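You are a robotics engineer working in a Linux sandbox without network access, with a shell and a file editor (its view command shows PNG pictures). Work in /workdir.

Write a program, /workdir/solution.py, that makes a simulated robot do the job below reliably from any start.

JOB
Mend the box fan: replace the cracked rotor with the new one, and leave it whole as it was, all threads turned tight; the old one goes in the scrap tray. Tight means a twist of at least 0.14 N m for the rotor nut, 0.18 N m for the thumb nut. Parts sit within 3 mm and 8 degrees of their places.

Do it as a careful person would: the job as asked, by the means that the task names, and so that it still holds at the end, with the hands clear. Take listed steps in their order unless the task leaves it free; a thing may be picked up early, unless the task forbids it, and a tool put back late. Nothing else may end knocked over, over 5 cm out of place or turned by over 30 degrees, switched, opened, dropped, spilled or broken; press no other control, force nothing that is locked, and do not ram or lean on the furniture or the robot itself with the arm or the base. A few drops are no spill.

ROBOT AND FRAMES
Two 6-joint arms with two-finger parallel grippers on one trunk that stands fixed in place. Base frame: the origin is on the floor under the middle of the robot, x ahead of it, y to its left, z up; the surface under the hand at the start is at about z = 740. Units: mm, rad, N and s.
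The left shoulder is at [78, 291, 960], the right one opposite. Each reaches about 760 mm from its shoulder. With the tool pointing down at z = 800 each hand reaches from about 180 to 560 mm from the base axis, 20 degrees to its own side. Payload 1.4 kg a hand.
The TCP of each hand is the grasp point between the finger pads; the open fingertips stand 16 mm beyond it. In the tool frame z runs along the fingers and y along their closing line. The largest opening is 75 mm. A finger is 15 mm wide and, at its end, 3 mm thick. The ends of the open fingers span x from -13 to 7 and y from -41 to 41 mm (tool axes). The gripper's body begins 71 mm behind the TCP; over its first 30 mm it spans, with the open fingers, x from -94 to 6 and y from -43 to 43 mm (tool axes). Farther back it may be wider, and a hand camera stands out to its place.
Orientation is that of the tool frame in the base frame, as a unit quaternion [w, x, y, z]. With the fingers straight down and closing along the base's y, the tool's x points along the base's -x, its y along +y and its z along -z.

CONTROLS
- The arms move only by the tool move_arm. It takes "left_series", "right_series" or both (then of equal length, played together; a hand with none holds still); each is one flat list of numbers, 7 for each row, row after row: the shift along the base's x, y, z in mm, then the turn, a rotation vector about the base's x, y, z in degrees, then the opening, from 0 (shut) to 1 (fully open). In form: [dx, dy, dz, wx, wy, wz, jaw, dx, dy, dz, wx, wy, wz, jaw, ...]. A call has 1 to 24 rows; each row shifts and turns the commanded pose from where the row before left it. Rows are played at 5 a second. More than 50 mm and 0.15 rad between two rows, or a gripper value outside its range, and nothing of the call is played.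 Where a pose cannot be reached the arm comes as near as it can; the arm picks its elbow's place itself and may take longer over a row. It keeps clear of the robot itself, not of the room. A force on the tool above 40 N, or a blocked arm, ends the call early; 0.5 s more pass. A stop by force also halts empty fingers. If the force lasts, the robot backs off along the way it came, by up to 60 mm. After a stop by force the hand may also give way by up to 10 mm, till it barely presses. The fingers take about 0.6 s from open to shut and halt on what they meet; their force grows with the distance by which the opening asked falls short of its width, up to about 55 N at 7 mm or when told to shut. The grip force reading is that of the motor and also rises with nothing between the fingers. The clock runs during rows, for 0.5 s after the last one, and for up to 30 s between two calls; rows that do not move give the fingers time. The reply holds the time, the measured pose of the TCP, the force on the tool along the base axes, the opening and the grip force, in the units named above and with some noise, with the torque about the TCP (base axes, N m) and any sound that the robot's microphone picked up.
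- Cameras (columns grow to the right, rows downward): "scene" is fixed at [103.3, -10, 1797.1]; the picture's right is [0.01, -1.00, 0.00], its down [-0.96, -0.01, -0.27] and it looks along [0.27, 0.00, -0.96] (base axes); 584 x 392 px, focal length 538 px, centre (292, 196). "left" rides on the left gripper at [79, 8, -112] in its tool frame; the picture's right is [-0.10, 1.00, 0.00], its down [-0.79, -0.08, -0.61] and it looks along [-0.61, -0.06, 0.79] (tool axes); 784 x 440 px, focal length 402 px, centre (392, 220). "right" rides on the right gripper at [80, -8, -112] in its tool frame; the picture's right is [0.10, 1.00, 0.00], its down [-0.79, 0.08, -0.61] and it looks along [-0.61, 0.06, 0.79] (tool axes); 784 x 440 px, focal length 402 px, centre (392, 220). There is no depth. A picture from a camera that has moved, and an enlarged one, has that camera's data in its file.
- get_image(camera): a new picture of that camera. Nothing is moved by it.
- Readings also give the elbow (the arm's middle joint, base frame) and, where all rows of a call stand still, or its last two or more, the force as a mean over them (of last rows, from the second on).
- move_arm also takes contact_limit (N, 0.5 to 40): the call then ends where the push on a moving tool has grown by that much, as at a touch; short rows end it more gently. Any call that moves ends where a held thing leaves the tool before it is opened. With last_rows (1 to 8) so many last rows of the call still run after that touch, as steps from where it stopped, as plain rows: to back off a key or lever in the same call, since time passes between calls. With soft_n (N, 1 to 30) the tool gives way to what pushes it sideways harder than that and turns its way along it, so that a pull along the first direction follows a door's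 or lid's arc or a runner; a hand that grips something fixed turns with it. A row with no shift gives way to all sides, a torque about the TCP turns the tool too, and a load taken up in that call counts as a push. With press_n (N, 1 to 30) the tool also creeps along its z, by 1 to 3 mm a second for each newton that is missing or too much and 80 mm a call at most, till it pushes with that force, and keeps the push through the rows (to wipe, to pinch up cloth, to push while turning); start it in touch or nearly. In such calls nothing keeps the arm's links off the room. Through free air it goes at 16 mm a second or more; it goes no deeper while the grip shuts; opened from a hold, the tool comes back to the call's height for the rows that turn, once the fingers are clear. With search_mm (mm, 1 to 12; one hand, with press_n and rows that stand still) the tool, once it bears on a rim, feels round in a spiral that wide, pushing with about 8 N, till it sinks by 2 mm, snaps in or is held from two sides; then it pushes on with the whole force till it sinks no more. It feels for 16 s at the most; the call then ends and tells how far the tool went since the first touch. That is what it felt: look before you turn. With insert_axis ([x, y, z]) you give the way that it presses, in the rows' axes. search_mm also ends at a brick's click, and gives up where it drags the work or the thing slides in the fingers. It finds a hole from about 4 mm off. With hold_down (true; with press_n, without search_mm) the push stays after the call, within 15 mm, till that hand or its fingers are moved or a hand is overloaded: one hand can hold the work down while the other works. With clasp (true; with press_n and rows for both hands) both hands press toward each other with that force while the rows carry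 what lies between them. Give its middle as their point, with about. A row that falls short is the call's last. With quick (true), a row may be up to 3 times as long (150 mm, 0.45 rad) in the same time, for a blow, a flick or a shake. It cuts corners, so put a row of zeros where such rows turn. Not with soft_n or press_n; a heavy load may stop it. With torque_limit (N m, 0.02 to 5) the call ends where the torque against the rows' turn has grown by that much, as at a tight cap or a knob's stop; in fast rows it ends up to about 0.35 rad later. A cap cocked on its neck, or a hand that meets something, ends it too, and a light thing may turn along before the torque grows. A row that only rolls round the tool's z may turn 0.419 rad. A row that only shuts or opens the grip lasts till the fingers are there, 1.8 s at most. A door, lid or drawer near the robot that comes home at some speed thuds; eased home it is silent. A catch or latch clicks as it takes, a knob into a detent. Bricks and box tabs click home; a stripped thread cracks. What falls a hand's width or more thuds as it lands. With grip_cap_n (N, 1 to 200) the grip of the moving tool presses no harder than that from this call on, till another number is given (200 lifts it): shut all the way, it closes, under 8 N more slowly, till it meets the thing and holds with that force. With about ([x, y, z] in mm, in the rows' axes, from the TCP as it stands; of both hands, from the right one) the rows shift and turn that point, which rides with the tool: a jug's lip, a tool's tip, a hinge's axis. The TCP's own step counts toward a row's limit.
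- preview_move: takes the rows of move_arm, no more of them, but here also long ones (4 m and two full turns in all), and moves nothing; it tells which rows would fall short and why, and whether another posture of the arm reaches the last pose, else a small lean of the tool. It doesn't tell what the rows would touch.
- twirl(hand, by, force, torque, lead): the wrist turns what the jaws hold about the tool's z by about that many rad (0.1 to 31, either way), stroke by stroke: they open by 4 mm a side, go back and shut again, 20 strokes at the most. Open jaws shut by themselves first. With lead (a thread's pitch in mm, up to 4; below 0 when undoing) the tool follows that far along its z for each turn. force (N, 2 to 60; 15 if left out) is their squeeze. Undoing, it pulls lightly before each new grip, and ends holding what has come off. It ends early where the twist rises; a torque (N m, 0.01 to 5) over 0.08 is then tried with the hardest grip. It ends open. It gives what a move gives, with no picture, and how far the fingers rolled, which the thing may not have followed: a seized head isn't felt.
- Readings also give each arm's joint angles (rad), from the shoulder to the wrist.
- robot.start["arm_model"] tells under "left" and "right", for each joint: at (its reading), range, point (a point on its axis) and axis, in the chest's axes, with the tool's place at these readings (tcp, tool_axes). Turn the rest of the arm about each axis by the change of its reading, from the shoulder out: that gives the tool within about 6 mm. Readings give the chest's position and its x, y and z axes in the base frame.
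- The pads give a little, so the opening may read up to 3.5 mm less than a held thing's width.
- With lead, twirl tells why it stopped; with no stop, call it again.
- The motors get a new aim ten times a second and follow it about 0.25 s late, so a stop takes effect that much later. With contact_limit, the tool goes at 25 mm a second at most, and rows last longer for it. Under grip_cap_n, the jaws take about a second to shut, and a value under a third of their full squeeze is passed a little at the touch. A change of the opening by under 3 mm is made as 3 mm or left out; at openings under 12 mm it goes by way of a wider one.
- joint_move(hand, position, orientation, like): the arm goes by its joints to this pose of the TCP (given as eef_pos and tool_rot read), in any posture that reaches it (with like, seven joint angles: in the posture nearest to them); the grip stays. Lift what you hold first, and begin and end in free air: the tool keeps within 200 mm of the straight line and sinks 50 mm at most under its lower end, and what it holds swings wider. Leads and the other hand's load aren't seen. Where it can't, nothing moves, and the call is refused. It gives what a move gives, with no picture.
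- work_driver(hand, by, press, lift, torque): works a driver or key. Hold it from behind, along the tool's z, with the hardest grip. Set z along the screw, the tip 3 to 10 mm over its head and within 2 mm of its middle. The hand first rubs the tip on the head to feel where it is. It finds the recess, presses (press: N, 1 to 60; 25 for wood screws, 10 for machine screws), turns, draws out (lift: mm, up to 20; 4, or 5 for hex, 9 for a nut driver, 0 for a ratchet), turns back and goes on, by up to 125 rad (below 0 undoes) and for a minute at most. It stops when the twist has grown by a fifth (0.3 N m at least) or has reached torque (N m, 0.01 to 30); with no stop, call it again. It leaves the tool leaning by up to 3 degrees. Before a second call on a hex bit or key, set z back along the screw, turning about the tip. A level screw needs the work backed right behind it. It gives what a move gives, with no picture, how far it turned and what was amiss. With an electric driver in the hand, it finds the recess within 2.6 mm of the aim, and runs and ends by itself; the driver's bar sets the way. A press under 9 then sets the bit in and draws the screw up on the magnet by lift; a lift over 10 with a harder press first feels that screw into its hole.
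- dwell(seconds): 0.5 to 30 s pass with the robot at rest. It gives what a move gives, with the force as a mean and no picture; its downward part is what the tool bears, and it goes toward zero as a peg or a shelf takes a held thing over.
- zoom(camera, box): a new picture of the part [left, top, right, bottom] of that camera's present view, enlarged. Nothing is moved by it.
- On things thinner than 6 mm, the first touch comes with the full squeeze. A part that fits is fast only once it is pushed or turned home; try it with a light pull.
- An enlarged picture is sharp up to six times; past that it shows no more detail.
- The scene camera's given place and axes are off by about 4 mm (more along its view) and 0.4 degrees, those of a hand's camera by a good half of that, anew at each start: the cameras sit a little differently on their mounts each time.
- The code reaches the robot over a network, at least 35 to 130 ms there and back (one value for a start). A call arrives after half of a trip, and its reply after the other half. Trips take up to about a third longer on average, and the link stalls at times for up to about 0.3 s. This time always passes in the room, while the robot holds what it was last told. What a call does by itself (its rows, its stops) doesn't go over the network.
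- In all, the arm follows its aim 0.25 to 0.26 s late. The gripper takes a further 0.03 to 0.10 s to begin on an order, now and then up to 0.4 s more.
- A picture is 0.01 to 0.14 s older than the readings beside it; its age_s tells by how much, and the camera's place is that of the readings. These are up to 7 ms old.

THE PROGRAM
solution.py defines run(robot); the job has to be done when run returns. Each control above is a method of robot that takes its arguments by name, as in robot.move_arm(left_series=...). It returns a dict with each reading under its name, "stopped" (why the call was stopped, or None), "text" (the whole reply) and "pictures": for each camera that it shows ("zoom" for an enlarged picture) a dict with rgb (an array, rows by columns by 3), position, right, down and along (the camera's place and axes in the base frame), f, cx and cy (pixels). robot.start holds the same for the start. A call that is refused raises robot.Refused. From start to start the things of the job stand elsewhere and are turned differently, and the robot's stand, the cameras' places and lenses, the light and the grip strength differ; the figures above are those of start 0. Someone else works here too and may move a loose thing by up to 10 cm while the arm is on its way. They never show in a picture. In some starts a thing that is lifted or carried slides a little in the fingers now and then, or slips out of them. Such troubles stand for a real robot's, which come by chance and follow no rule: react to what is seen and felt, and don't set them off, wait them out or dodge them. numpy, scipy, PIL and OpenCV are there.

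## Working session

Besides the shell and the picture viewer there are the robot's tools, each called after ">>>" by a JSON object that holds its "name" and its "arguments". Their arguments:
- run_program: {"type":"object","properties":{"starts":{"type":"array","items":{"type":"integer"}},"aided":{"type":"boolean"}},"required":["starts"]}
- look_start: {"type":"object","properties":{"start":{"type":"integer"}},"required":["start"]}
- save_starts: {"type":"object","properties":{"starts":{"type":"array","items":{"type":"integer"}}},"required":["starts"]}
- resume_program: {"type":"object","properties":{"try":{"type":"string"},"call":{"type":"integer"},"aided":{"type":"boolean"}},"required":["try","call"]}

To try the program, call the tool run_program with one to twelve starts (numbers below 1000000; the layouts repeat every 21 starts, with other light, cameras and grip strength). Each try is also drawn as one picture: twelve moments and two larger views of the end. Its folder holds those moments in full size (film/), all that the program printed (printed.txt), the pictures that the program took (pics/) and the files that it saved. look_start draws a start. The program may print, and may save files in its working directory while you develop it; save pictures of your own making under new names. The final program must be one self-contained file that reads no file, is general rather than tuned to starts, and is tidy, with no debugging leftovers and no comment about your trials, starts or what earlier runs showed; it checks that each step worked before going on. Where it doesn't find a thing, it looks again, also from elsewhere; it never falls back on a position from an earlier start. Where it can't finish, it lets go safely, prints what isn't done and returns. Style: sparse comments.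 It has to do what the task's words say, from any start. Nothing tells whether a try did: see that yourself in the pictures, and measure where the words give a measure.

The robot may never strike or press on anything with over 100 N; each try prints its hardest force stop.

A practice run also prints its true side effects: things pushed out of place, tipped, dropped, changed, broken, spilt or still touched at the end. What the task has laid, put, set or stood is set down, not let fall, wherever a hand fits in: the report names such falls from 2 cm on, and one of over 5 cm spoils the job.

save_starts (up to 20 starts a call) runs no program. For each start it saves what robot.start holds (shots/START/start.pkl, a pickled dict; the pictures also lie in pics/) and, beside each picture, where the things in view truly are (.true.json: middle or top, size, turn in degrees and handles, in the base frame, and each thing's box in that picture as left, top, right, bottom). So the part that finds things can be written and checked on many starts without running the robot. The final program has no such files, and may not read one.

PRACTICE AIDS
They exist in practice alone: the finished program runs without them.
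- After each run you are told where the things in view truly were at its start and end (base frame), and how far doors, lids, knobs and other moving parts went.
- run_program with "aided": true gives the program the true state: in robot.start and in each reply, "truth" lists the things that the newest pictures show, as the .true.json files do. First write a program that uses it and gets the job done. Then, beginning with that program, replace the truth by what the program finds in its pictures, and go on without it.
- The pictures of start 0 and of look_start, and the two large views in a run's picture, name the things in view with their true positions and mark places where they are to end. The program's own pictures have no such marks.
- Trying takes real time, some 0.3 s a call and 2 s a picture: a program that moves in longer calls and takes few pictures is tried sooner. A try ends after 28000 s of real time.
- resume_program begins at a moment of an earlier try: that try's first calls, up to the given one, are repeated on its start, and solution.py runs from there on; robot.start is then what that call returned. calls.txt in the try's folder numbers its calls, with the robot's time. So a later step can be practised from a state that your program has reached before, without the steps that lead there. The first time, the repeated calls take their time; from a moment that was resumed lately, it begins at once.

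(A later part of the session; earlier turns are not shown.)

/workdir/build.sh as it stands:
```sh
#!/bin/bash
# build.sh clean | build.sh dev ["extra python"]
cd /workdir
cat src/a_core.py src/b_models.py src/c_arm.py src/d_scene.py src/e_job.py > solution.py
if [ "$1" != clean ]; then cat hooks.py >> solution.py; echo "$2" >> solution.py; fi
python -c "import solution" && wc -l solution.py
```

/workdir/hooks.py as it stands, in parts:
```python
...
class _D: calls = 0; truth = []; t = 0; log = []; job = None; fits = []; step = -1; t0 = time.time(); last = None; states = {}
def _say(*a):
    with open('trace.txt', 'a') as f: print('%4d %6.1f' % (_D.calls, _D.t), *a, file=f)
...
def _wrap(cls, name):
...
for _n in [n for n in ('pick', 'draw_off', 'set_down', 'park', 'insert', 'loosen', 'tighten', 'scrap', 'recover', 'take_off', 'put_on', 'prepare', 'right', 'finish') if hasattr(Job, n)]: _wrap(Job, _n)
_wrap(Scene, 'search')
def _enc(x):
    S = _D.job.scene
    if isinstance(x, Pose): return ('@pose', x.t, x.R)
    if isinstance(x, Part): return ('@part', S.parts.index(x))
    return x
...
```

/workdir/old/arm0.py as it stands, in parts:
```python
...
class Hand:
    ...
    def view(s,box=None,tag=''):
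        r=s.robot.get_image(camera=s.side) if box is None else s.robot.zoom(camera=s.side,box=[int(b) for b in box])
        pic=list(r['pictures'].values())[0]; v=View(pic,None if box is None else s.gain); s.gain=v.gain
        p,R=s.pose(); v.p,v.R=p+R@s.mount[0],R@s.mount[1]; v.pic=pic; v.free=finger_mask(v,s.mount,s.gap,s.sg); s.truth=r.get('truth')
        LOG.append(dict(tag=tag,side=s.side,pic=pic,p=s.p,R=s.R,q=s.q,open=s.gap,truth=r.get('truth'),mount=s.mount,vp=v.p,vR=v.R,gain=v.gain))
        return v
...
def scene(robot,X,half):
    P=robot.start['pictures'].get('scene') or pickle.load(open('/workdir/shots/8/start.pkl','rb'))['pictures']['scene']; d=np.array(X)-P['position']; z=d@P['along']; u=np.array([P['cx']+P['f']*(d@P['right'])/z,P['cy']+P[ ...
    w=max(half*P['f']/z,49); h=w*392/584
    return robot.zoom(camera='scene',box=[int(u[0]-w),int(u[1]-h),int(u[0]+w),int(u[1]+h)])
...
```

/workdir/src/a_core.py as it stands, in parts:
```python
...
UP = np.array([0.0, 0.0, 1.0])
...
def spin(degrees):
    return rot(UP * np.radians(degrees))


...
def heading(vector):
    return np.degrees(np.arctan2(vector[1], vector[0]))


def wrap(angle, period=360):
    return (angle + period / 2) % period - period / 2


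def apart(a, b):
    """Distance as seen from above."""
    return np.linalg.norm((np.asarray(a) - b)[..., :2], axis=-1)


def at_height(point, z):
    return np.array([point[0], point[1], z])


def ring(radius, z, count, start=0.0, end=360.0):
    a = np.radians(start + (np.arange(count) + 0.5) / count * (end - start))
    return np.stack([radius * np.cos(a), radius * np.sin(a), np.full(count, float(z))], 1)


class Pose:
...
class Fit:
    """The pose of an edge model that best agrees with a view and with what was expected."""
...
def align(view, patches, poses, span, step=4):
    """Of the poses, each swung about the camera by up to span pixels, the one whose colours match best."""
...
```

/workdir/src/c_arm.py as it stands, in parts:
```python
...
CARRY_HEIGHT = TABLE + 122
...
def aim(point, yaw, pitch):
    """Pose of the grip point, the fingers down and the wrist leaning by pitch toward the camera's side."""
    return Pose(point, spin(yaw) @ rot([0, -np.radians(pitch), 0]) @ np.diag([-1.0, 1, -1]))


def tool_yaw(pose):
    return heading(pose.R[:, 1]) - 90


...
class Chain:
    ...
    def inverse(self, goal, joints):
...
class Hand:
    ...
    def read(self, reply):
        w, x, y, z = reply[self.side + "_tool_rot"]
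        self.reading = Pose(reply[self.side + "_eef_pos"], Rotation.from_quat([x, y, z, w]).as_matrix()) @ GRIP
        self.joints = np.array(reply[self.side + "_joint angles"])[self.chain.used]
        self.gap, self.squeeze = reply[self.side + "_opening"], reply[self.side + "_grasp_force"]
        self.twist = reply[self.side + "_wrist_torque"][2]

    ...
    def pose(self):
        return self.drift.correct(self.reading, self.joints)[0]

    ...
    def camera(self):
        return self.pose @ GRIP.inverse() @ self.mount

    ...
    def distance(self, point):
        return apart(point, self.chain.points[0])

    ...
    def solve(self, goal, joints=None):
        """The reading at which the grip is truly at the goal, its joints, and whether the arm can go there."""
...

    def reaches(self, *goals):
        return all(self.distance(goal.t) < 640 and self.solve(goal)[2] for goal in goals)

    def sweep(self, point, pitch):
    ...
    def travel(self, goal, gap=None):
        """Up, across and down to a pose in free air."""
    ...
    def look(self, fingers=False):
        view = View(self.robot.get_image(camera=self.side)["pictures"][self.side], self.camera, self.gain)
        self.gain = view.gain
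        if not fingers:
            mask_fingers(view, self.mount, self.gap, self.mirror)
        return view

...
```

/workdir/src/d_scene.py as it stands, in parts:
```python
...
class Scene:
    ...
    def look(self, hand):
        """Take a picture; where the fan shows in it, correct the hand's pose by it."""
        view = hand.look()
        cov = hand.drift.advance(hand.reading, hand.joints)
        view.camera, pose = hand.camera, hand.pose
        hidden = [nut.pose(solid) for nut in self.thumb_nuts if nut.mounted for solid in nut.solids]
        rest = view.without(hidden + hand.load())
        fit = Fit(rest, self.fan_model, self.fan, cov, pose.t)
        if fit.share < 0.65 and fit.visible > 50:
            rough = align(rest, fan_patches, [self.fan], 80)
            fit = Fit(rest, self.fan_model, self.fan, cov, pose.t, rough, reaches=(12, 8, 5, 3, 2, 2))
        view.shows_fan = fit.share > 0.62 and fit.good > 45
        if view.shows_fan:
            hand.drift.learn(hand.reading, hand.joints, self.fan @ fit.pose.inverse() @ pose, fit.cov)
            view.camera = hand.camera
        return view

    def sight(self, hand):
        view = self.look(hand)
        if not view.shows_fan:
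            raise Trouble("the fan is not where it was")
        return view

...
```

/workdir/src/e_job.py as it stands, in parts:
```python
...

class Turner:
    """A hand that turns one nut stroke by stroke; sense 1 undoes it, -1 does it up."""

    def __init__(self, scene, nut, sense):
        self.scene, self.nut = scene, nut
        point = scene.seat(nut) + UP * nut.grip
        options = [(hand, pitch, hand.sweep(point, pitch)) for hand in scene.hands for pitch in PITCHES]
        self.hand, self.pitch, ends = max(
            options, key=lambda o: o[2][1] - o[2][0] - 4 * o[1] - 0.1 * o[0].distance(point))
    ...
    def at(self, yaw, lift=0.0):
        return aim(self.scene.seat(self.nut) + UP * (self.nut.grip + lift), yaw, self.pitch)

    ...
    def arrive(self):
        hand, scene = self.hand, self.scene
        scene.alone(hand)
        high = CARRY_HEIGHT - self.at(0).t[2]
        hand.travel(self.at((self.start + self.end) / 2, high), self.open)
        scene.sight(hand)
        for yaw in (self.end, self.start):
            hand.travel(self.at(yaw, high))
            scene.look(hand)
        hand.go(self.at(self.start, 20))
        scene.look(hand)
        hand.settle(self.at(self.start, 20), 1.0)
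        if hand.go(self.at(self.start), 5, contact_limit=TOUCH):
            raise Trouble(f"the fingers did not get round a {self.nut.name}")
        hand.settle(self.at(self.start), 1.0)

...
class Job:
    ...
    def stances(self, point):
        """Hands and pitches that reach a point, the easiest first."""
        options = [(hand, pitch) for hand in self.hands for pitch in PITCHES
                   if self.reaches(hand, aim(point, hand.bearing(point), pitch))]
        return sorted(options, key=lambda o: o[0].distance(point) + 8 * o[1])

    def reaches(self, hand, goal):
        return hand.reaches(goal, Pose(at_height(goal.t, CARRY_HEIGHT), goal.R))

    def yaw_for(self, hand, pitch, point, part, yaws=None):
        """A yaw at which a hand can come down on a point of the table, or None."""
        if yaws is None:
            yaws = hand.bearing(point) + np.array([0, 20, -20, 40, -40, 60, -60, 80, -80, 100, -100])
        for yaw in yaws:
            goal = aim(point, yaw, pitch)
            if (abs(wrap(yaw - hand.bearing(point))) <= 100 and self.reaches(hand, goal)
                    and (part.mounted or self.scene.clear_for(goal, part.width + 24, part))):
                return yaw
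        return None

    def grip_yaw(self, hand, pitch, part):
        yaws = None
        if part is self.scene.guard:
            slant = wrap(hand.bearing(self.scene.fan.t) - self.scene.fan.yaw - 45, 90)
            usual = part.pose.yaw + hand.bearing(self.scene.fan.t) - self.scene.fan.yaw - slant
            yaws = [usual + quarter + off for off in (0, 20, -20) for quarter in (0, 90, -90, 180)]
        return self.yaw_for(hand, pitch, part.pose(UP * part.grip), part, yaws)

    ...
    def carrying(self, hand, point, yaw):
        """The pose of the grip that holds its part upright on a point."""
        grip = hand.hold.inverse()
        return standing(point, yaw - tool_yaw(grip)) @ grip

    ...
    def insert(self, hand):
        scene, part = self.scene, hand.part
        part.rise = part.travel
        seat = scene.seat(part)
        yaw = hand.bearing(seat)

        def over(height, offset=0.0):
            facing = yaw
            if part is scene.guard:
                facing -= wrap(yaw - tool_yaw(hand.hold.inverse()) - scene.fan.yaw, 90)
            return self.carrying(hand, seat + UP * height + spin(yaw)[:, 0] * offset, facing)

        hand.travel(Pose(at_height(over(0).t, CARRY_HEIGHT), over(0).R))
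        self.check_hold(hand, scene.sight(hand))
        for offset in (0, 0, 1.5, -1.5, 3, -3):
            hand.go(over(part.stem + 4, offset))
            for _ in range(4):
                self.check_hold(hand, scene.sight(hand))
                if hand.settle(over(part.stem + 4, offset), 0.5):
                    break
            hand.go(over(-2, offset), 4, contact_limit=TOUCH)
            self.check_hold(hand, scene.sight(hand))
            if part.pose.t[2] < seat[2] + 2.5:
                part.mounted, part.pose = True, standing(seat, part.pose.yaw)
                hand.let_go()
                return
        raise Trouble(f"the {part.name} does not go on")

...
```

View /workdir/view/a.png

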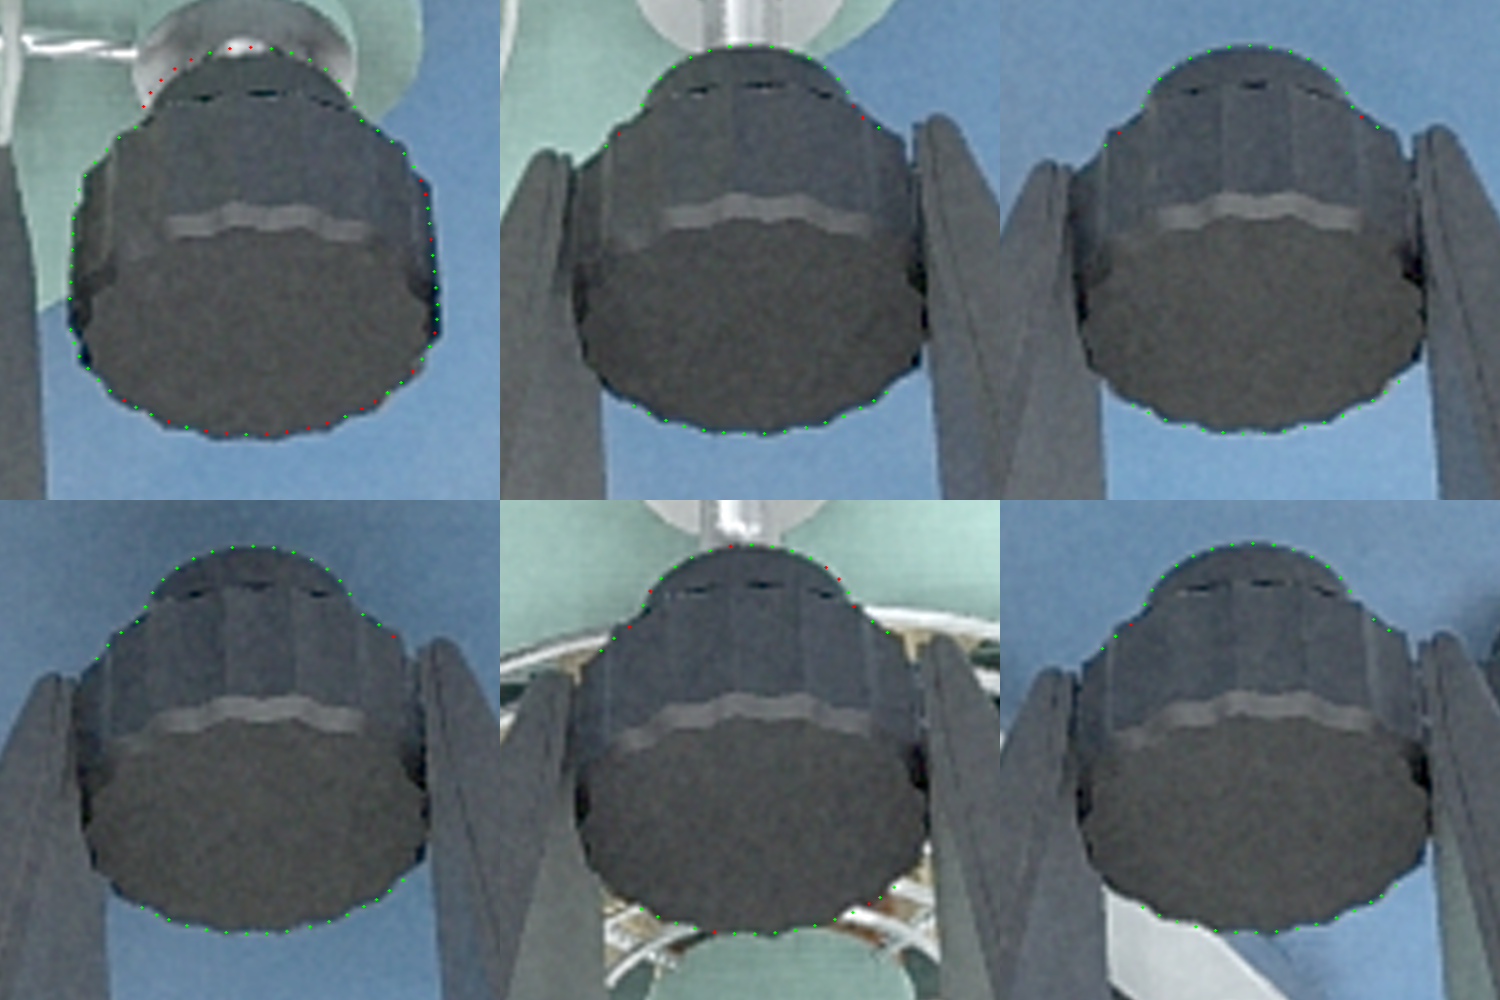

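```bash
cd /workdir; python - <<'EOF'
s=open('src/d_scene.py').read()
old=s[s.index("        fit = Fit(rest, self.fan_model, self.fan, cov, pose.t)\n"):s.index("        view.shows_fan =")]
new='''        fit = Fit(rest, self.fan_model, self.fan, cov, pose.t)
        if fit.share < 0.82 and fit.visible > 30:
            starts = [self.fan + view.camera.R @ shift for shift in ring(3.5, 0, 6)]
            starts.append(align(rest, fan_patches, [self.fan], 80))
            fits = [Fit(rest, self.fan_model, self.fan, cov, pose.t, start) for start in starts]
            fit = max([fit, *fits], key=lambda each: each.good)
'''
s=s.replace(old,new).replace("view.shows_fan = fit.share > 0.62 and fit.good > 45","view.shows_fan = fit.share > 0.62 and fit.good > 35 and (fit.share > 0.75 or fit.good > 80)")
open('src/d_scene.py','w').write(s)

s=open('src/e_job.py').read()
s=s.replace('''class Turner:''','''def facing(hand, point, pitch, fan):
    """The yaw within reach at which a hand over a point of the fan sees most of it."""
    bearing = hand.bearing(point)
    best = heading(fan.t - point) if apart(fan.t, point) > 20 else bearing
    yaws = sorted(bearing + np.arange(-75, 76, 15), key=lambda yaw: abs(wrap(yaw - best)))
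    return next((yaw for yaw in yaws if hand.comes_down(aim(point, yaw, pitch))), bearing)


class Turner:''')
s=s.replace('''        hand.travel(self.at((self.start + self.end) / 2, high), self.open)
        scene.sight(hand)
        for yaw in (self.end, self.start):
            hand.travel(self.at(yaw, high))
            scene.look(hand)
''','''        first = facing(hand, self.at(0).t, self.pitch, scene.fan)
        hand.travel(self.at(first, high), self.open)
        scene.sight(hand)
        for yaw in (self.end, self.start):
            if abs(yaw - first) > 45:
                hand.travel(self.at(yaw, high))
                scene.look(hand)
        hand.travel(self.at(self.start, high))
''')
s=s.replace('''    def reaches(self, hand, goal):
        return hand.reaches(goal, Pose(at_height(goal.t, CARRY_HEIGHT), goal.R))

''','')
s=s.replace("self.reaches(hand, aim(point, hand.bearing(point), pitch))","hand.comes_down(aim(point, hand.bearing(point), pitch))").replace("self.reaches(hand, goal)","hand.comes_down(goal)")
s=s.replace('''        yaws = None
        if part is self.scene.guard:''','''        yaws = None
        if part.mounted and part is not self.scene.guard:
            return facing(hand, part.pose(UP * part.grip), pitch, self.scene.fan)
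        if part is self.scene.guard:''')
s=s.replace("        yaw = hand.bearing(seat)\n","        yaw = facing(hand, seat + UP * part.grip, hand.pitch, scene.fan)\n")
s=s.replace('''            facing = yaw
            if part is scene.guard:
                facing -= wrap(yaw - tool_yaw(hand.hold.inverse()) - scene.fan.yaw, 90)
            return self.carrying(hand, seat + UP * height + spin(yaw)[:, 0] * offset, facing)
''','''            askew = wrap(yaw - tool_yaw(hand.hold.inverse()) - scene.fan.yaw, 90) if part is scene.guard else 0
            return self.carrying(hand, seat + UP * height + spin(yaw)[:, 0] * offset, yaw - askew)
''')
open('src/e_job.py','w').write(s)
s=open('src/c_arm.py').read()
s=s.replace('''    def reaches(self, *goals):
        return all(self.distance(goal.t) < 640 and self.solve(goal)[2] for goal in goals)
''','''    def comes_down(self, goal):
        over = Pose(at_height(goal.t, CARRY_HEIGHT), goal.R)
        return self.distance(goal.t) < 640 and self.solve(goal)[2] and self.solve(over)[2]
''')
open('src/c_arm.py','w').write(s)
s=open('hooks.py').read()
s=s.replace("_wrap(Scene, 'search')","""_wrap(Scene, 'search')
_lg0 = Hand.let_go
def _lg(s):
    p = s.part; _lg0(s); _say('  let go', p.name, _D.job.scene.fan.inverse()(p.pose.t))
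Hand.let_go = _lg""")
open('hooks.py','w').write(s)
EOF
./build.sh dev ""
```

```text
1595 solution.py
```

>>> {"name": "run_program", "arguments": {"starts": [0,1,4,8,11,15], "aided": true}}

```text
start 0: the program ran to its end; ended at 1491 s after 610 calls; force stops 0; side effects: bf cracked is still touched; picture: runs/023_start0/film.png
truly, at the start (base frame, mm): new rotor middle [364.0, 324.0, 751.0], turned -42.0 degrees; wire guard middle [358.0, 10.0, 807.0], turned -90.0 degrees; rotor nut middle [358.0, 10.0, 792.0], turned -90.0 degrees; thumb nut middle [301.0, 67.0, 813.0], turned -90.0 degrees; thumb nut middle [415.0, 67.0, 813.0], turned -90.0 degrees; thumb nut middle [301.0, -47.0, 813.0], turned -90.0 degrees; thumb nut middle [415.0, -47.0, 813.0], turned -90.0 degrees; cracked rotor middle [358.0, 10.0, 773.0], turned -90.0 degrees; scrap tray top [418.0, -290.0, 744.0], turned -90.0 degrees; box fan case middle [358.0, 10.0, 781.0], turned -90.0 degrees; scrap tray middle [418.0, -290.0, 757.0], turned -90.0 degrees; box fan leaflet middle [663.0, 91.0, 873.0], turned -76.0 degrees
truly, at the end (base frame, mm): new rotor middle [364.0, 324.0, 751.0], turned -42.0 degrees; wire guard middle [502.0, 412.0, 747.0], turned -30.0 degrees; rotor nut middle [355.0, 216.0, 747.0], turned 73.0 degrees; thumb nut middle [319.0, 163.0, 750.0], turned -87.0 degrees; thumb nut middle [396.0, 163.0, 750.0], turned -8.0 degrees; thumb nut middle [310.0, -144.0, 750.0], turned -121.0 degrees; thumb nut middle [400.0, -145.0, 750.0], turned 173.0 degrees; cracked rotor middle [284.0, -429.0, 911.0], turned -133.0 degrees; scrap tray top [418.0, -290.0, 744.0], turned -90.0 degrees; scrap tray middle [418.0, -290.0, 757.0], turned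 -90.0 degrees
  [call 257, t 612, step 6] Trouble: a rotor nut does not come loose
  [call 314, t 795, step 6] Trouble: a rotor nut does not come loose
  [call 372, t 977, step 6] Trouble: a rotor nut does not come loose
  [call 430, t 1158, step 6] Trouble: a rotor nut does not come loose
  [call 486, t 1339, step 6] Trouble: a rotor nut does not come loose
  [call 542, t 1424, step 7] Trouble: the scrap tray is not where it was
  [call 559, t 1442, step 7] Trouble: the scrap tray is not where it was
  [call 571, t 1454, step 7] Trouble: the scrap tray is not where it was
  [call 583, t 1465, step 7] Trouble: the scrap tray is not where it was
  [call 595, t 1476, step 7] Trouble: the scrap tray is not where it was
  [call 606, t 1486, step 7] Trouble: the scrap tray is not where it was
Not done: lay the cracked rotor in the scrap tray; fit a new rotor; fit a rotor nut; fit a guard; fit a thumb nut; fit a thumb nut; fit a thumb nut; fit a thumb nut
calls 610 t 1490.6 real 1466

start 1: the program ran to its end; ended at 381 s after 188 calls; force stops 0; side effects: none; picture: runs/023_start1/film.png
truly, at the start (base frame, mm): new rotor middle [418.0, 445.0, 751.0], turned -68.0 degrees; wire guard middle [458.0, 110.0, 807.0], turned -90.0 degrees; rotor nut middle [458.0, 110.0, 792.0], turned -90.0 degrees; thumb nut middle [401.0, 167.0, 813.0], turned -90.0 degrees; thumb nut middle [515.0, 167.0, 813.0], turned -90.0 degrees; thumb nut middle [401.0, 53.0, 813.0], turned -90.0 degrees; thumb nut middle [515.0, 53.0, 813.0], turned -90.0 degrees; cracked rotor middle [458.0, 110.0, 773.0], turned -90.0 degrees; scrap tray top [518.0, -190.0, 744.0], turned -90.0 degrees; box fan case middle [458.0, 110.0, 781.0], turned -90.0 degrees; scrap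 tray middle [518.0, -190.0, 757.0], turned -90.0 degrees; box fan leaflet middle [726.0, 103.0, 873.0], turned -92.0 degrees
truly, at the end (base frame, mm): new rotor middle [418.0, 445.0, 751.0], turned -68.0 degrees; wire guard middle [458.0, 109.0, 807.0], turned -90.0 degrees; rotor nut middle [458.0, 109.0, 792.0], turned -90.0 degrees; thumb nut middle [321.0, 162.0, 750.0], turned -81.0 degrees; thumb nut middle [489.0, 267.0, 750.0], turned -18.0 degrees; thumb nut middle [321.0, 67.0, 750.0], turned 173.0 degrees; thumb nut middle [515.0, 52.0, 813.0], turned -90.0 degrees; cracked rotor middle [457.0, 109.0, 773.0], turned -89.0 degrees; scrap tray top [518.0, -190.0, 744.0], turned -90.0 degrees; scrap tray middle [518.0, -190.0, 757.0], turned -90.0 degrees; box fan case middle [458.0, 109.0, 781.0], turned -90.0 degrees
  [call 147, t 325, step 4] Trouble: the fan is not where it was
  [call 154, t 334, step 4] Trouble: a pose is out of reach
  [call 162, t 344, step 4] Trouble: a pose is out of reach
  [call 169, t 355, step 4] Trouble: a pose is out of reach
  [call 176, t 365, step 4] Trouble: a pose is out of reach
  [call 183, t 374, step 4] Trouble: a pose is out of reach
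Not done: take off a thumb nut; take off a guard; take off a rotor nut; lay the cracked rotor in the scrap tray; fit a new rotor; fit a rotor nut; fit a guard; fit a thumb nut; fit a thumb nut; fit a thumb nut; fit a thumb nut
calls 188 t 380.7 real 421

start 4: the program ran to its end; ended at 43 s after 40 calls; force stops 0; side effects: none; picture: runs/023_start4/film.png
truly, at the start (base frame, mm): new rotor middle [509.0, 155.0, 751.0], turned 42.0 degrees; wire guard middle [458.0, -40.0, 807.0], turned -90.0 degrees; rotor nut middle [458.0, -40.0, 792.0], turned -90.0 degrees; thumb nut middle [401.0, 17.0, 813.0], turned -90.0 degrees; thumb nut middle [515.0, 17.0, 813.0], turned -90.0 degrees; thumb nut middle [401.0, -97.0, 813.0], turned -90.0 degrees; thumb nut middle [515.0, -97.0, 813.0], turned -90.0 degrees; cracked rotor middle [458.0, -40.0, 773.0], turned -90.0 degrees; scrap tray top [518.0, -340.0, 744.0], turned -90.0 degrees; box fan case middle [458.0, -40.0, 781.0], turned -90.0 degrees; scrap tray middle [518.0, -340.0, 757.0], turned -90.0 degrees
truly, at the end (base frame, mm): new rotor middle [509.0, 155.0, 751.0], turned 42.0 degrees; wire guard middle [458.0, -40.0, 807.0], turned -90.0 degrees; rotor nut middle [458.0, -40.0, 792.0], turned -90.0 degrees; thumb nut middle [400.0, 17.0, 813.0], turned -90.0 degrees; thumb nut middle [514.0, 17.0, 813.0], turned -90.0 degrees; thumb nut middle [401.0, -97.0, 813.0], turned -90.0 degrees; thumb nut middle [515.0, -97.0, 813.0], turned -90.0 degrees; cracked rotor middle [457.0, -39.0, 773.0], turned -90.0 degrees; scrap tray top [518.0, -340.0, 744.0], turned -90.0 degrees; box fan case middle [458.0, -40.0, 781.0], turned -90.0 degrees; box fan leaflet middle [767.0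, -50.0, 873.0], turned -96.0 degrees; scrap tray middle [518.0, -340.0, 757.0], turned -90.0 degrees
  [call 37, t 40, step 1] Trouble: the fingers did not get round a thumb nut
  [call 40, t 43, step 1] er
    hand.rise()
    ~~~~~~~~~^^
  File "solution.py", line 840, in rise
    self.go(Pose(at_height(self.pose.t, CARRY_HEIGHT), self.pose.R))
    ~~~~~~~^^^^^^^^^^^^^^^^^^^^^^^^^^^^^^^^^^^^^^^^^^^^^^^^^^^^^^^^^
  File "solution.py", line 808, in go
    return self.play(self.path(self.pose, goal, step, 22 if options.get("quick") else 8), **options)
           ~~~~~~~~~^^^^^^^^^^^^^^^^^^^^^^^^^^^^^^^^^^^^^^^^^^^^^^^^^^^^^^^^^^^^^^^^^^^^^^^^^^^^^^^^
  File "solution.py", line 804, in play
    raise Trouble(reply["stopped"] or "a pose is out of reach")
<run_path>.Trouble: a pose is out of reach

calls 40 t 43.3 real 46

start 8: the program ran to its end; ended at 1105 s after 500 calls; force stops 0; side effects: bf cracked is still touched; picture: runs/023_start8/film.png
truly, at the start (base frame, mm): new rotor middle [370.0, 128.0, 751.0], turned -102.0 degrees; wire guard middle [358.0, -90.0, 807.0], turned -90.0 degrees; rotor nut middle [358.0, -90.0, 792.0], turned -90.0 degrees; thumb nut middle [301.0, -33.0, 813.0], turned -90.0 degrees; thumb nut middle [415.0, -33.0, 813.0], turned -90.0 degrees; thumb nut middle [301.0, -147.0, 813.0], turned -90.0 degrees; thumb nut middle [415.0, -147.0, 813.0], turned -90.0 degrees; cracked rotor middle [358.0, -90.0, 773.0], turned -90.0 degrees; scrap tray top [418.0, -390.0, 744.0], turned -90.0 degrees; box fan case middle [358.0, -90.0, 781.0], turned -90.0 degrees; scrap tray middle [418.0, -390.0, 757.0], turned -90.0 degrees; box fan leaflet middle [629.0, 19.0, 873.0], turned -86.0 degrees
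truly, at the end (base frame, mm): new rotor middle [370.0, 128.0, 751.0], turned -102.0 degrees; wire guard middle [407.0, 306.0, 747.0], turned -46.0 degrees; rotor nut middle [278.0, 95.0, 747.0], turned -58.0 degrees; thumb nut middle [326.0, -244.0, 750.0], turned -62.0 degrees; thumb nut middle [308.0, 48.0, 750.0], turned -27.0 degrees; thumb nut middle [393.0, -240.0, 750.0], turned -138.0 degrees; thumb nut middle [450.0, -226.0, 750.0], turned 170.0 degrees; cracked rotor middle [252.0, -421.0, 921.0], turned -122.0 degrees; scrap tray top [418.0, -390.0, 744.0], turned -90.0 degrees; scrap tray middle [418.0, -390.0, 757.0], turned -90.0 degrees; box fan case middle [358.0, -90.0, 781.0], turned -90.0 degrees
  [call 194, t 415, step 5] Trouble: the fan is not where it was
  [call 258, t 613, step 6] Trouble: a rotor nut does not come loose
  [call 315, t 801, step 6] Trouble: a rotor nut does not come loose
  [call 395, t 996, step 7] Trouble: the scrap tray is not where it was
  [call 416, t 1017, step 7] Trouble: the scrap tray is nowhere to be seen
  [call 436, t 1038, step 7] Trouble: the scrap tray is nowhere to be seen
  [call 456, t 1059, step 7] Trouble: the scrap tray is nowhere to be seen
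  [call 476, t 1079, step 7] Trouble: the scrap tray is nowhere to be seen
  [call 496, t 1100, step 7] Trouble: the scrap tray is nowhere to be seen
Not done: lay the cracked rotor in the scrap tray; fit a new rotor; fit a rotor nut; fit a guard; fit a thumb nut; fit a thumb nut; fit a thumb nut; fit a thumb nut
calls 500 t 1104.7 real 1114

start 11: the program ran to its end; ended at 83 s after 67 calls; force stops 0; side effects: none; picture: runs/023_start11/film.png
truly, at the start (base frame, mm): new rotor middle [610.0, 287.0, 751.0], turned -78.0 degrees; wire guard middle [458.0, 10.0, 807.0], turned -90.0 degrees; rotor nut middle [458.0, 10.0, 792.0], turned -90.0 degrees; thumb nut middle [401.0, 67.0, 813.0], turned -90.0 degrees; thumb nut middle [515.0, 67.0, 813.0], turned -90.0 degrees; thumb nut middle [401.0, -47.0, 813.0], turned -90.0 degrees; thumb nut middle [515.0, -47.0, 813.0], turned -90.0 degrees; cracked rotor middle [458.0, 10.0, 773.0], turned -90.0 degrees; scrap tray top [518.0, -290.0, 744.0], turned -90.0 degrees; box fan case middle [458.0, 10.0, 781.0], turned -90.0 degrees; scrap tray middle [518.0, -290.0, 757.0], turned -90.0 degrees
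truly, at the end (base frame, mm): new rotor middle [610.0, 287.0, 751.0], turned -78.0 degrees; wire guard middle [458.0, 10.0, 807.0], turned -90.0 degrees; rotor nut middle [458.0, 10.0, 792.0], turned -90.0 degrees; thumb nut middle [401.0, 67.0, 813.0], turned -90.0 degrees; thumb nut middle [515.0, 67.0, 813.0], turned -90.0 degrees; thumb nut middle [401.0, -47.0, 813.0], turned -90.0 degrees; thumb nut middle [515.0, -47.0, 813.0], turned -90.0 degrees; cracked rotor middle [458.0, 10.0, 773.0], turned -90.0 degrees; scrap tray top [518.0, -290.0, 744.0], turned -90.0 degrees; scrap tray middle [518.0, -290.0, 757.0], turned -90.0 degrees
  [call 27, t 28, step 1] Trouble: a pose is out of reach
  [call 34, t 38, step 1] Trouble: a pose is out of reach
  [call 41, t 48, step 1] Trouble: a pose is out of reach
  [call 48, t 58, step 1] Trouble: a pose is out of reach
  [call 55, t 68, step 1] Trouble: a pose is out of reach
  [call 62, t 77, step 1] Trouble: a pose is out of reach
Not done: take off a thumb nut; take off a thumb nut; take off a thumb nut; take off a thumb nut; take off a guard; take off a rotor nut; lay the cracked rotor in the scrap tray; fit a new rotor; fit a rotor nut; fit a guard; fit a thumb nut; fit a thumb nut; fit a thumb nut; fit a thumb nut
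calls 67 t 83.2 real 67

start 15: the program ran to its end; ended at 76 s after 68 calls; force stops 0; side effects: none; picture: runs/023_start15/film.png
truly, at the start (base frame, mm): new rotor middle [523.0, 147.0, 751.0], turned -35.0 degrees; wire guard middle [458.0, -40.0, 807.0], turned -90.0 degrees; rotor nut middle [458.0, -40.0, 792.0], turned -90.0 degrees; thumb nut middle [401.0, 17.0, 813.0], turned -90.0 degrees; thumb nut middle [515.0, 17.0, 813.0], turned -90.0 degrees; thumb nut middle [401.0, -97.0, 813.0], turned -90.0 degrees; thumb nut middle [515.0, -97.0, 813.0], turned -90.0 degrees; cracked rotor middle [458.0, -40.0, 773.0], turned -90.0 degrees; scrap tray top [518.0, -340.0, 744.0], turned -90.0 degrees; box fan case middle [458.0, -40.0, 781.0], turned -90.0 degrees; scrap tray middle [518.0, -340.0, 757.0], turned -90.0 degrees
truly, at the end (base frame, mm): new rotor middle [523.0, 147.0, 751.0], turned -35.0 degrees; wire guard middle [458.0, -40.0, 807.0], turned -90.0 degrees; rotor nut middle [458.0, -40.0, 792.0], turned -90.0 degrees; thumb nut middle [401.0, 17.0, 813.0], turned -90.0 degrees; thumb nut middle [515.0, 17.0, 813.0], turned -90.0 degrees; thumb nut middle [401.0, -97.0, 813.0], turned -90.0 degrees; thumb nut middle [515.0, -97.0, 813.0], turned -90.0 degrees; cracked rotor middle [458.0, -40.0, 773.0], turned -90.0 degrees; scrap tray top [518.0, -340.0, 744.0], turned -90.0 degrees; scrap tray middle [518.0, -340.0, 757.0], turned -90.0 degrees
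  [call 28, t 28, step 1] Trouble: a pose is out of reach
  [call 35, t 36, step 1] Trouble: a pose is out of reach
  [call 42, t 45, step 1] Trouble: a pose is out of reach
  [call 49, t 54, step 1] Trouble: a pose is out of reach
  [call 56, t 62, step 1] Trouble: a pose is out of reach
  [call 63, t 70, step 1] Trouble: a pose is out of reach
Not done: take off a thumb nut; take off a thumb nut; take off a thumb nut; take off a thumb nut; take off a guard; take off a rotor nut; lay the cracked rotor in the scrap tray; fit a new rotor; fit a rotor nut; fit a guard; fit a thumb nut; fit a thumb nut; fit a thumb nut; fit a thumb nut
calls 68 t 76.3 real 67
```

```bash
cd /workdir; tr() { awk -v a=$2 -v b=$3 '$1>=a && $1<=b' runs/$1/trace.txt | cut -c1-${4:-330}; }; tr 023_start11 23 28; echo; tr 023_start15 23 28; echo; tr 023_start4 23 40; echo; tr 023_start1 144 154
```

```text
  23   18.8 look r at [ -70.2 -257.7  218.6] yaw 35 True 123/145 innov [-1.7  0.1 -0.6] [-0.1  0.2 -0. ]
  23   18.8 ==== step 1 g thumb nut real 21
  23   18.8 >> take_off thumb nut
  23   18.8 >> loosen thumb nut
  24   21.5    mv r 5 [-135.6 -190.6  -25.4    2.8  -14.3  -34.5] jaw 75 {'quick': True} F [ 2.  -2.7  1.6] Tz 0.05 gap 75.1 0.1 
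  25   24.8    mv l 11 [ 243.7 -366.   -67.3    0.6   -0.3 -101.7] jaw 35 {'quick': True} F [ 9.8 -4.4  0.4] Tz 0.0 gap 34.9 0.0 
  26   24.8 look l at [ 59.2  59.8 119. ] yaw -102 True 141/162 innov [-1.1  1.2 -2.1] [0.4 0.2 0. ]
  27   27.6    mv l 10 [ -0.1 -10.    2.8  -4.9   1.9 182.8] jaw 35 {'quick': True} F [ 7.  -3.9 -0.7] Tz 0.0 gap 34.9 0.1 ['left hand out of reach, approached as far as the arm can: row 10 (row 10: joint 4 at its end (1 is at the shoulder); short by 2.0 mm and 0.07 rad)']
  27   27.6 !! TROUBLE a pose is out of reach
  27   27.6 >> recover
  28   28.4    mv l 1 [0. 0. 0. 0. 0. 0.] jaw 35  F [ 3.  -2.3 -0.9] Tz -0.05 gap 34.9 0.1 

  23   20.3    mv r 4 [ -4.6 146.8  30.5  -0.8   4.8  44.7] jaw 75 {'quick': True} F [-5.4 -0.4 -3.1] Tz -0.04 gap 75.0 0.0 
  24   20.3 look r at [ -54.5 -202.3  219.8] yaw 35 True 164/194 innov [ 0.   1.3 -0. ] [ 0.  -0.1  0. ]
  24   20.3 ==== step 1 g thumb nut real 23
  24   20.3 >> take_off thumb nut
  24   20.3 >> loosen thumb nut
  25   23.2    mv r 6 [-126.1 -182.1  -31.2    5.   -13.9  -34.9] jaw 75 {'quick': True} F [ 3.6 -1.6  1.9] Tz -0.05 gap 75.0 0.0 
  26   26.7    mv l 13 [ 269.5 -409.   -66.2   -2.2   -4.3  -62.4] jaw 35 {'quick': True} F [-7.1  4.9 -1.3] Tz 0.06 gap 35.1 0.1 
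  27   26.7 look l at [ 57.   56.5 120.5] yaw -62 True 118/126 innov [-0.7 -0.7 -2. ] [0.5 0.2 0. ]
  28   28.4    mv l 5 [ 0.1 -6.7  3.3 -1.1 -2.6 89.6] jaw 35 {'quick': True} F [ 1.1 -0.5  0.4] Tz -0.01 gap 35.1 0.0 ["left hand out of reach, approached as far as the arm can: row 5 (row 5: the arm can't take that pose from this posture; short by 3.0 mm and 0.07 rad)"]
  28   28.4 !! TROUBLE a pose is out of reach
  28   28.4 >> recover

  23   21.2 look r at [ -59.2 -201.9  219.6] yaw 35 True 176/190 innov [-0.6 -0.  -0.3] [-0.1  0.2  0.2]
  23   21.2 ==== step 1 g thumb nut real 24
  23   21.2 >> take_off thumb nut
  23   21.2 >> loosen thumb nut
  24   24.2    mv r 5 [-136.5 -184.4  -28.9    3.9  -13.8  -34.8] jaw 75 {'quick': True} F [ 0.6 -0.2  2. ] Tz -0.1 gap 75.1 0.2 
  25   27.5    mv l 12 [ 250.1 -431.7  -66.6   -4.9   -6.8  -93. ] jaw 35 {'quick': True} F [-8.1  4.4 -1.6] Tz 0.04 gap 35.0 0.0 
  26   27.5 look l at [ 53.9  62.1 114. ] yaw -92 True 41/187 54/183 121/152 innov [-4.9  4.4 -7.7] [ 0.8  0.8 -0.1]
  27   28.8    mv l 1 [ 0.6  0.5  7.9  0.  -0.1  0.1] jaw 35  F [-6.   1.7 -0.6] Tz 0.02 gap 35.0 0.2 
  28   31.1    mv l 7 [ -2.7 -14.4   0.8 -10.3   3.1 137.1] jaw 35 {'quick': True} F [-3.4  3.3  0.8] Tz -0.04 gap 35.0 0.2 
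  29   31.1 look l at [ 61.4  53.7 124.9] yaw 45 False 4/33 4/33 16/32 innov [ 0. -0.  0.] [ 0.  0. -0.]
  30   33.9    mv l 8 [   5.5   10.7   -2.9   12.    -5.6 -155. ] jaw 35 {'quick': True} F [-6.   2.3  0. ] Tz 0.04 gap 35.0 0.2 
  31   34.8    mv l 1 [ -0.2  -0.6 -25.9   0.4   0.9   0. ] jaw 35  F [-8.4  4.3  0.3] Tz 0.0 gap 35.0 0.1 
  32   34.8 look l at [55.4 58.5 99.3] yaw -110 True 192/203 innov [1.  0.2 3.8] [ 0.  -0.8  0.1]
  33   35.9    mv l 1 [ 1.4 -1.3 -2.3 -0.1  0.7 -0.1] jaw 35  F [-7.5  3.4 -0.1] Tz 0.04 gap 35.0 0.2 
  34   36.8    mv l 1 [-1.8  0.8 -1.4  0.3  0.6 -0.1] jaw 35  F [ 2.8 -2.2 -2.8] Tz 0.02 gap 35.0 0.1 
  35   37.7    mv l 1 [-8.8  4.8 -0.7  1.   2.  -0.1] jaw 35  F [-1.   0.8 -1.2] Tz 0.0 gap 35.0 0.1 
  36   38.6    mv l 1 [-1.7  1.8  0.6  0.6  0.4 -0.1] jaw 35  F [-5.8  2.  -1.2] Tz 0.0 gap 35.0 0.0 
  37   40.4    mv l 5 [  1.5  -0.8 -18.   -0.2  -0.3   0. ] jaw 35 {'contact_limit': 10.0} F [-9.   5.1  4. ] Tz -0.08 gap 34.7 0.1 ["stopped in row 5 (left hand): the force on the tool changed by as much as was asked; the commanded pose now lies on the row's line, as far along as the tool got"]
  37   40.4 !! TROUBLE the fingers did not get round a thumb nut
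  37   40.4 >> recover
  38   41.2    mv l 1 [0. 0. 0. 0. 0. 0.] jaw 35  F [-9.2  5.2  5. ] Tz -0.02 gap 34.7 0.0 
  39   42.5    mv l 2 [-0.  0.  0.  0.  0.  0.] jaw 45  F [ 7.  -4.2  0.8] Tz 0.03 gap 44.9 0.0 
  40   43.3    mv l 1 [-2.6  0.9 32.8  0.4  0.4  0.2] jaw 45  F [-4.9  2.  -2.9] Tz -0.03 gap 44.5 0.1 ['left hand out of reach, approached as far as the arm can: row 1 (row 1: joint 4 at its end (1 is at the shoulder); short by 7.0 mm and 0.0 rad)']
  40   43.3 !! TROUBLE a pose is out of reach
  40   43.3 Traceback (most recent call last):

 144  320.2    mv l 2 [0. 0. 0. 0. 0. 0.] jaw 42  F [-0.3  0.3  1.1] Tz -0.02 gap 41.8 0.0 
 144  320.2   let go thumb nut [-138.4  -42.4    1.7]
 144  320.2 ==== step 4 g thumb nut real 379
 144  320.2 >> take_off thumb nut
 144  320.2 >> loosen thumb nut
 145  322.5    mv l 3 [ -2.3   1.9 106.8   0.3   0.3   0. ] jaw 42  F [-0.6  0.4 -2.7] Tz 0.02 gap 41.8 0.1 
 146  324.7    mv l 6 [193.3 -15.1   0.7  -2.6   0.8  87.6] jaw 35 {'quick': True} F [-3.4  1.   0.5] Tz -0.06 gap 34.8 0.0 
 147  324.7 look l at [ 59.1 -59.9 123.3] yaw 45 False 18/114 17/114 17/114 innov [0. 0. 0.] [0.  0.  0.1]
 147  324.7 !! TROUBLE the fan is not where it was
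 147  324.7 >> recover
 148  325.9    mv l 1 [0. 0. 0. 0. 0. 0.] jaw 35  F [-5.8  4.  -1.4] Tz -0.04 gap 34.8 0.0 
 149  327.1    mv l 2 [ 0.1 -0.  -0.   0.2  0.2 -0. ] jaw 45  F [-5.1  3.  -0.7] Tz -0.01 gap 44.8 0.0 
 150  327.9    mv r 1 [0. 0. 0. 0. 0. 0.] jaw 75  F [0.1 0.  1.1] Tz -0.02 gap 75.1 0.1 
 150  327.9 >> take_off thumb nut
 150  327.9 >> loosen thumb nut
 151  329.7    mv r 1 [ 0.6 -0.3 -0.4  0.1 -0.2 -0.1] jaw 75 {'quick': True} F [ 0.5 -0.9  0.3] Tz 0.02 gap 75.1 0.0 
 152  330.7    mv l 2 [-1.1  1.4 -0.6  0.   0.1  0. ] jaw 35 {'quick': True} F [ 6.9 -4.2 -0.2] Tz 0.01 gap 34.8 0.0 
 153  330.7 look l at [ 52.3 -53.9 117.8] yaw 45 True 115/125 innov [-2.3  2.2 -2. ] [0.2 0.4 0.3]
 154  333.5    mv l 10 [  11.     0.5    3.     7.5   -2.7 -182.9] jaw 35 {'quick': True} F [-9.   4.2 -1.7] Tz 0.02 gap 34.8 0.0 ['left hand out of reach, approached as far as the arm can: row 10 (row 10: joint 4 at its end (1 is at the shoulder); short by 3.0 mm and 0.192 rad)']
 154  333.5 !! TROUBLE a pose is out of reach
 154  333.5 >> recover
```

```bash
cd /workdir; tr() { awk -v a=$2 -v b=$3 '$1>=a && $1<=b' runs/$1/trace.txt | cut -c1-${4:-200}; }; tr 023_start0 183 240 | grep -v ' mv '; echo; tr 023_start0 515 545 | grep -v ' mv '; echo;  tr 023_start8 190 196
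```

```text
 183  403.5 look r at [  43.  -151.4   70.8] yaw 25 True 108/145 108/145 108/145 innov [0.2 0.7 0.4] [ 0.1 -0.1  0.2]
 183  403.5   inspect True 32/34 hold [-0.3 -0.1  0.2] [-0.4 -0.2] thumb nut at [  42.9 -151.5   57. ] yaw -83.9 tilt 0.5 | est-true [ 1.8  0.4 -1. ] yaw 173.0 tilt 1
 183  403.5 >> set_down right [ 390. -150.  740.] 24.5
 185  405.1 look r at [  41.8 -151.1   27.5] yaw 25 False 25/45 25/45 25/45 innov [ 0.  0. -0.] [ 0.  0. -0.]
 185  405.1   inspect True 32/34 hold [-0.3 -0.2  0.3] [-0.7 -0.2] thumb nut at [  41.6 -151.3   13.7] yaw -84.0 tilt 0.7 | est-true [ 0.6  1.6 -0.3] yaw 173.0 tilt 1
 187  408.8   let go thumb nut [  42.9 -153.1   -0.5]
 187  408.8 ==== step 5 g guard real 471
 187  408.8 >> take_off guard
 187  408.8 >> pick guard left 15 -46.9
 191  415.5 look l at [ -1.3  -0.3 124.6] yaw -47 True 136/147 innov [-1.6  1.1 -0.8] [ 0.2  0.2 -0.3]
 193  416.5 look l at [ 0.  -0.6 97. ] yaw -47 True 132/144 innov [-0.1  0.1 -0.3] [ 0.   0.  -0.1]
 195  418.3 look l at [ 0.1  0.9 74.8] yaw -47 True 138/152 innov [ 0.4  0.1 -0.1] [ 0. -0. -0.]
 197  420.5 >> draw_off left
 199  422.2 look l at [-1.   1.5 90.3] yaw -47 True 116/146 114/146 116/146 innov [ 0.4  1.  -0.8] [0.1 0.1 0.1]
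 199  422.2   inspect True 242/335 hold [-0.2  0.   1.1] [0.3 0.1] guard at [-1.3  1.7 78.4] yaw 0.0 tilt 0.3 | est-true [0.8 0.7 0.4] yaw -90.0 tilt 0
 199  422.2 >> park left
 202  426.6 look l at [144.1 401.7  66.2] yaw 13 False 0/0 innov [-0.3  0.1  0. ] [0. 0. 0.]
 202  426.6   inspect True 283/335 hold [-0.3  0.   1.2] [0.3 0.1] guard at [143.7 401.6  54.3] yaw 59.7 tilt 0.3 | est-true [ 1.8 -0.4 -1.7] yaw -30.0 tilt 1
 202  426.6 >> set_down left [510. 400. 740.] 12.5
 204  427.6 look l at [144.4 401.5  23.6] yaw 13 False 0/0 innov [-0.3  0.   0. ] [-0.  0.  0.]
 204  427.6   inspect True 283/335 hold [-0.3  0.   1.1] [-0.3  0.1] guard at [144.2 401.4  11.7] yaw 59.6 tilt 0.3 | est-true [ 0.1 -0.6 -1.3] yaw -30.0 tilt 1
 206  431.4   let go guard [143.8 402.3  -1.7]
 206  431.4 ==== step 6 g rotor nut real 494
 206  431.4 >> take_off rotor nut
 206  431.4 >> loosen rotor nut
 209  436.9 look l at [ -0.7  -0.8 122. ] yaw -45 True 188/207 innov [-1.3  0.1 -0.4] [ 0.1  0.1 -0.2]
 211  438.9 look l at [  2.1   1.3 120.3] yaw 63 True 161/177 innov [ 1.7  0.5 -0.4] [ 0.  -0.2  0.2]
 213  442.1 look l at [ -0.8  -0.6 121.9] yaw -153 True 163/170 innov [-0.4 -0.2 -0.1] [0.  0.  0.2]
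 216  444.2 look l at [-0.2  0.5 74.4] yaw -153 True 199/205 innov [ 0.7 -0.   0.4] [-0.1 -0.1  0.1]
 221  463.1 look l at [-0.5  0.4 56.4] yaw -154 True 209/217 innov [-0.2 -0.4 -0.6] [ 0.  -0.1 -0.4]
 221  463.1   gauge 0.98 count 1.80 56/75 true (array([ 0.,  0., 53.]), -164.0, 0)
 225  480.6 look l at [ 0.8  0.4 58.1] yaw -153 True 211/221 innov [ 0.1 -0.1 -0.3] [ 0.  -0.   0.1]
 225  480.6   gauge 2.85 count 2.78 51/75 true (array([ 0.,  0., 55.]), 122.0, 0)
 229  497.8 look l at [ 0.1 -0.4 59.3] yaw -153 True 207/219 innov [0.1 0.2 0.2] [-0.  -0.  -0.1]
 229  497.8   gauge 4.71 count 4.58 58/75 true (array([ 0.,  0., 57.]), 47.0, 0)
 233  515.3 look l at [-0.3 -0.5 60.8] yaw -153 True 210/217 innov [0.1 0.4 0.2] [0.  0.  0.2]
 233  515.3   gauge 5.0 count 6.00 52/75 true (array([ 0.,  0., 58.]), -29.0, 0)
 237  531.4 look l at [-0.8 -0.6 60.8] yaw -153 True 206/216 innov [-0.7 -0.1  0. ] [ 0.  -0.   0.1]
 237  531.4   gauge 4.9 count 6.00 60/75 true (array([ 1.,  0., 58.]), 180.0, 0)

 516 1394.9 >> draw_off left
 518 1396.1 look l at [-0.2 -0.  72. ] yaw -46 True 196/227 innov [-1.  -0.5 -0.5] [ 0.1  0.1 -0.1]
 518 1396.1   inspect True 39/39 hold [-0.6  0.   0.2] [-0.4  0. ] rotor nut at [-0.6  0.4 62.4] yaw 1.9 tilt 0.4 | est-true [ 0.3  0.4 -0.1] yaw 45.0 tilt 0
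 518 1396.1 >> park left
 521 1399.5 look l at [ -2.9 205.2  67.9] yaw -17 True 182/187 innov [ 0.2 -1.2  1.2] [-0.2 -0.3  0. ]
 521 1399.5   inspect True 39/39 hold [-0.8  0.   0.3] [-0.5  0.2] rotor nut at [ -3.6 205.4  58.5] yaw 30.6 tilt 0.5 | est-true [0.4 0.4 1. ] yaw 73.0 tilt 0
 521 1399.5 >> set_down left [355. 210. 740.] -17.0
 523 1400.7 look l at [ -2.2 205.3  22. ] yaw -17 True 53/57 innov [0.9 0.2 0.4] [-0.  -0.1 -0.1]
 523 1400.7   inspect True 39/39 hold [-1.  -0.   0.5] [-0.4  0.2] rotor nut at [ -3.1 205.5  12.7] yaw 30.6 tilt 0.5 | est-true [-1.1  0.5  1.2] yaw 73.0 tilt 0
 525 1404.1   let go rotor nut [ -4.6 206.7   0.8]
 525 1404.1 ==== step 7 g cracked rotor real 1380
 525 1404.1 >> scrap cracked rotor
 525 1404.1 >> pick cracked rotor right 15 46.2
 529 1410.8 look r at [ -1.1   1.3 120.9] yaw 46 True 182/202 innov [-1.1 -0.9 -1.5] [-0.3  0.2  0.1]
 531 1412.0 look r at [-0.3 -1.6 67.4] yaw 46 True 218/233 innov [ 0.2 -0.2 -0.2] [-0.1 -0.1  0.1]
 534 1414.6 look r at [ 1.3 -1.  42.5] yaw 46 True 218/232 innov [ 0.3 -0.6 -0.3] [-0.  -0.1 -0.1]
 537 1418.2 >> draw_off right
 539 1420.4 look r at [-1.5 -0.9 80.6] yaw 46 True 195/212 innov [ 0.1 -0.3 -0.7] [-0.1  0.  -0.2]
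 539 1420.4   inspect True 130/199 hold [0.1 0.  0.7] [ 0.4 -0.2] cracked rotor at [-1.6 -0.8 60. ] yaw 5.2 tilt 0.5 | est-true [-0.5  0.2 -0. ] yaw -90.0 tilt 0
 542 1423.7 look r at [  57.3 -301.1  121.7] yaw 1 False 4/11 innov [ 0.1  0.1 -0. ] [ 0. -0.  0.]
 542 1423.7   inspect True 130/198 hold [-0.1  0.1  0.9] [-0.1  0.1] cracked rotor at [  57.2 -301.1  101.3] yaw -40.5 tilt 0.1 | est-true [ 2.2 -0.1 -0.7] yaw -136.0 tilt 1
 542 1423.7   locate False 1/46 32/40 scrap tray at [  57.3 -299.7    1.7] yaw 0.1 tilt 0.3 | est-true [-2.7 -0.8  2.2] yaw -90.0 tilt 0
 542 1423.7 !! TROUBLE the scrap tray is not where it was
 542 1423.7 >> recover
 545 1427.1 >> scrap cracked rotor
 545 1427.1 >> search scrap tray

 190  410.8    mv l 1 [ 1.4 -0.9 -0.2  0.1  0.1 -0. ] jaw 39  F [-5.4  6.   0.3] Tz 0.09 gap 39.1 0.1 
 191  411.6    mv l 1 [-0.7 -0.1  0.4  0.1 -0.2 -0. ] jaw 39  F [ 0.5 -2.1  1. ] Tz -0.02 gap 39.1 0.0 
 192  413.2    mv l 2 [0. 0. 0. 0. 0. 0.] jaw 22  F [-1.7  3.5 -0.8] Tz 0.01 gap 27.9 58.3 
 192  413.2 >> draw_off left
 193  414.9    mv l 5 [ 0.   0.2 21.   0.1  0.1  0.1] jaw 22 {'contact_limit': 15.0} F [-4.7  6.3 -1.5] Tz -0.02 gap 27.9 58.5 
 194  414.9 look l at [-0.4  0.6 91.6] yaw -43 False 86/150 85/150 85/150 innov [-0.  -0.1  0. ] [-0.   0.   0.1]
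 194  414.9 !! TROUBLE the fan is not where it was
 194  414.9 >> recover
 195  416.1    mv l 1 [0. 0. 0. 0. 0. 0.] jaw 22  F [-1.3  0.6 -1.6] Tz 0.01 gap 27.9 57.3 
 196  416.9    mv l 1 [-0.4  0.9 27.9  0.1  0.1 -0.1] jaw 22  F [ 0.2  0.2 -3.2] Tz 0.01 gap 27.9 57.8 
```

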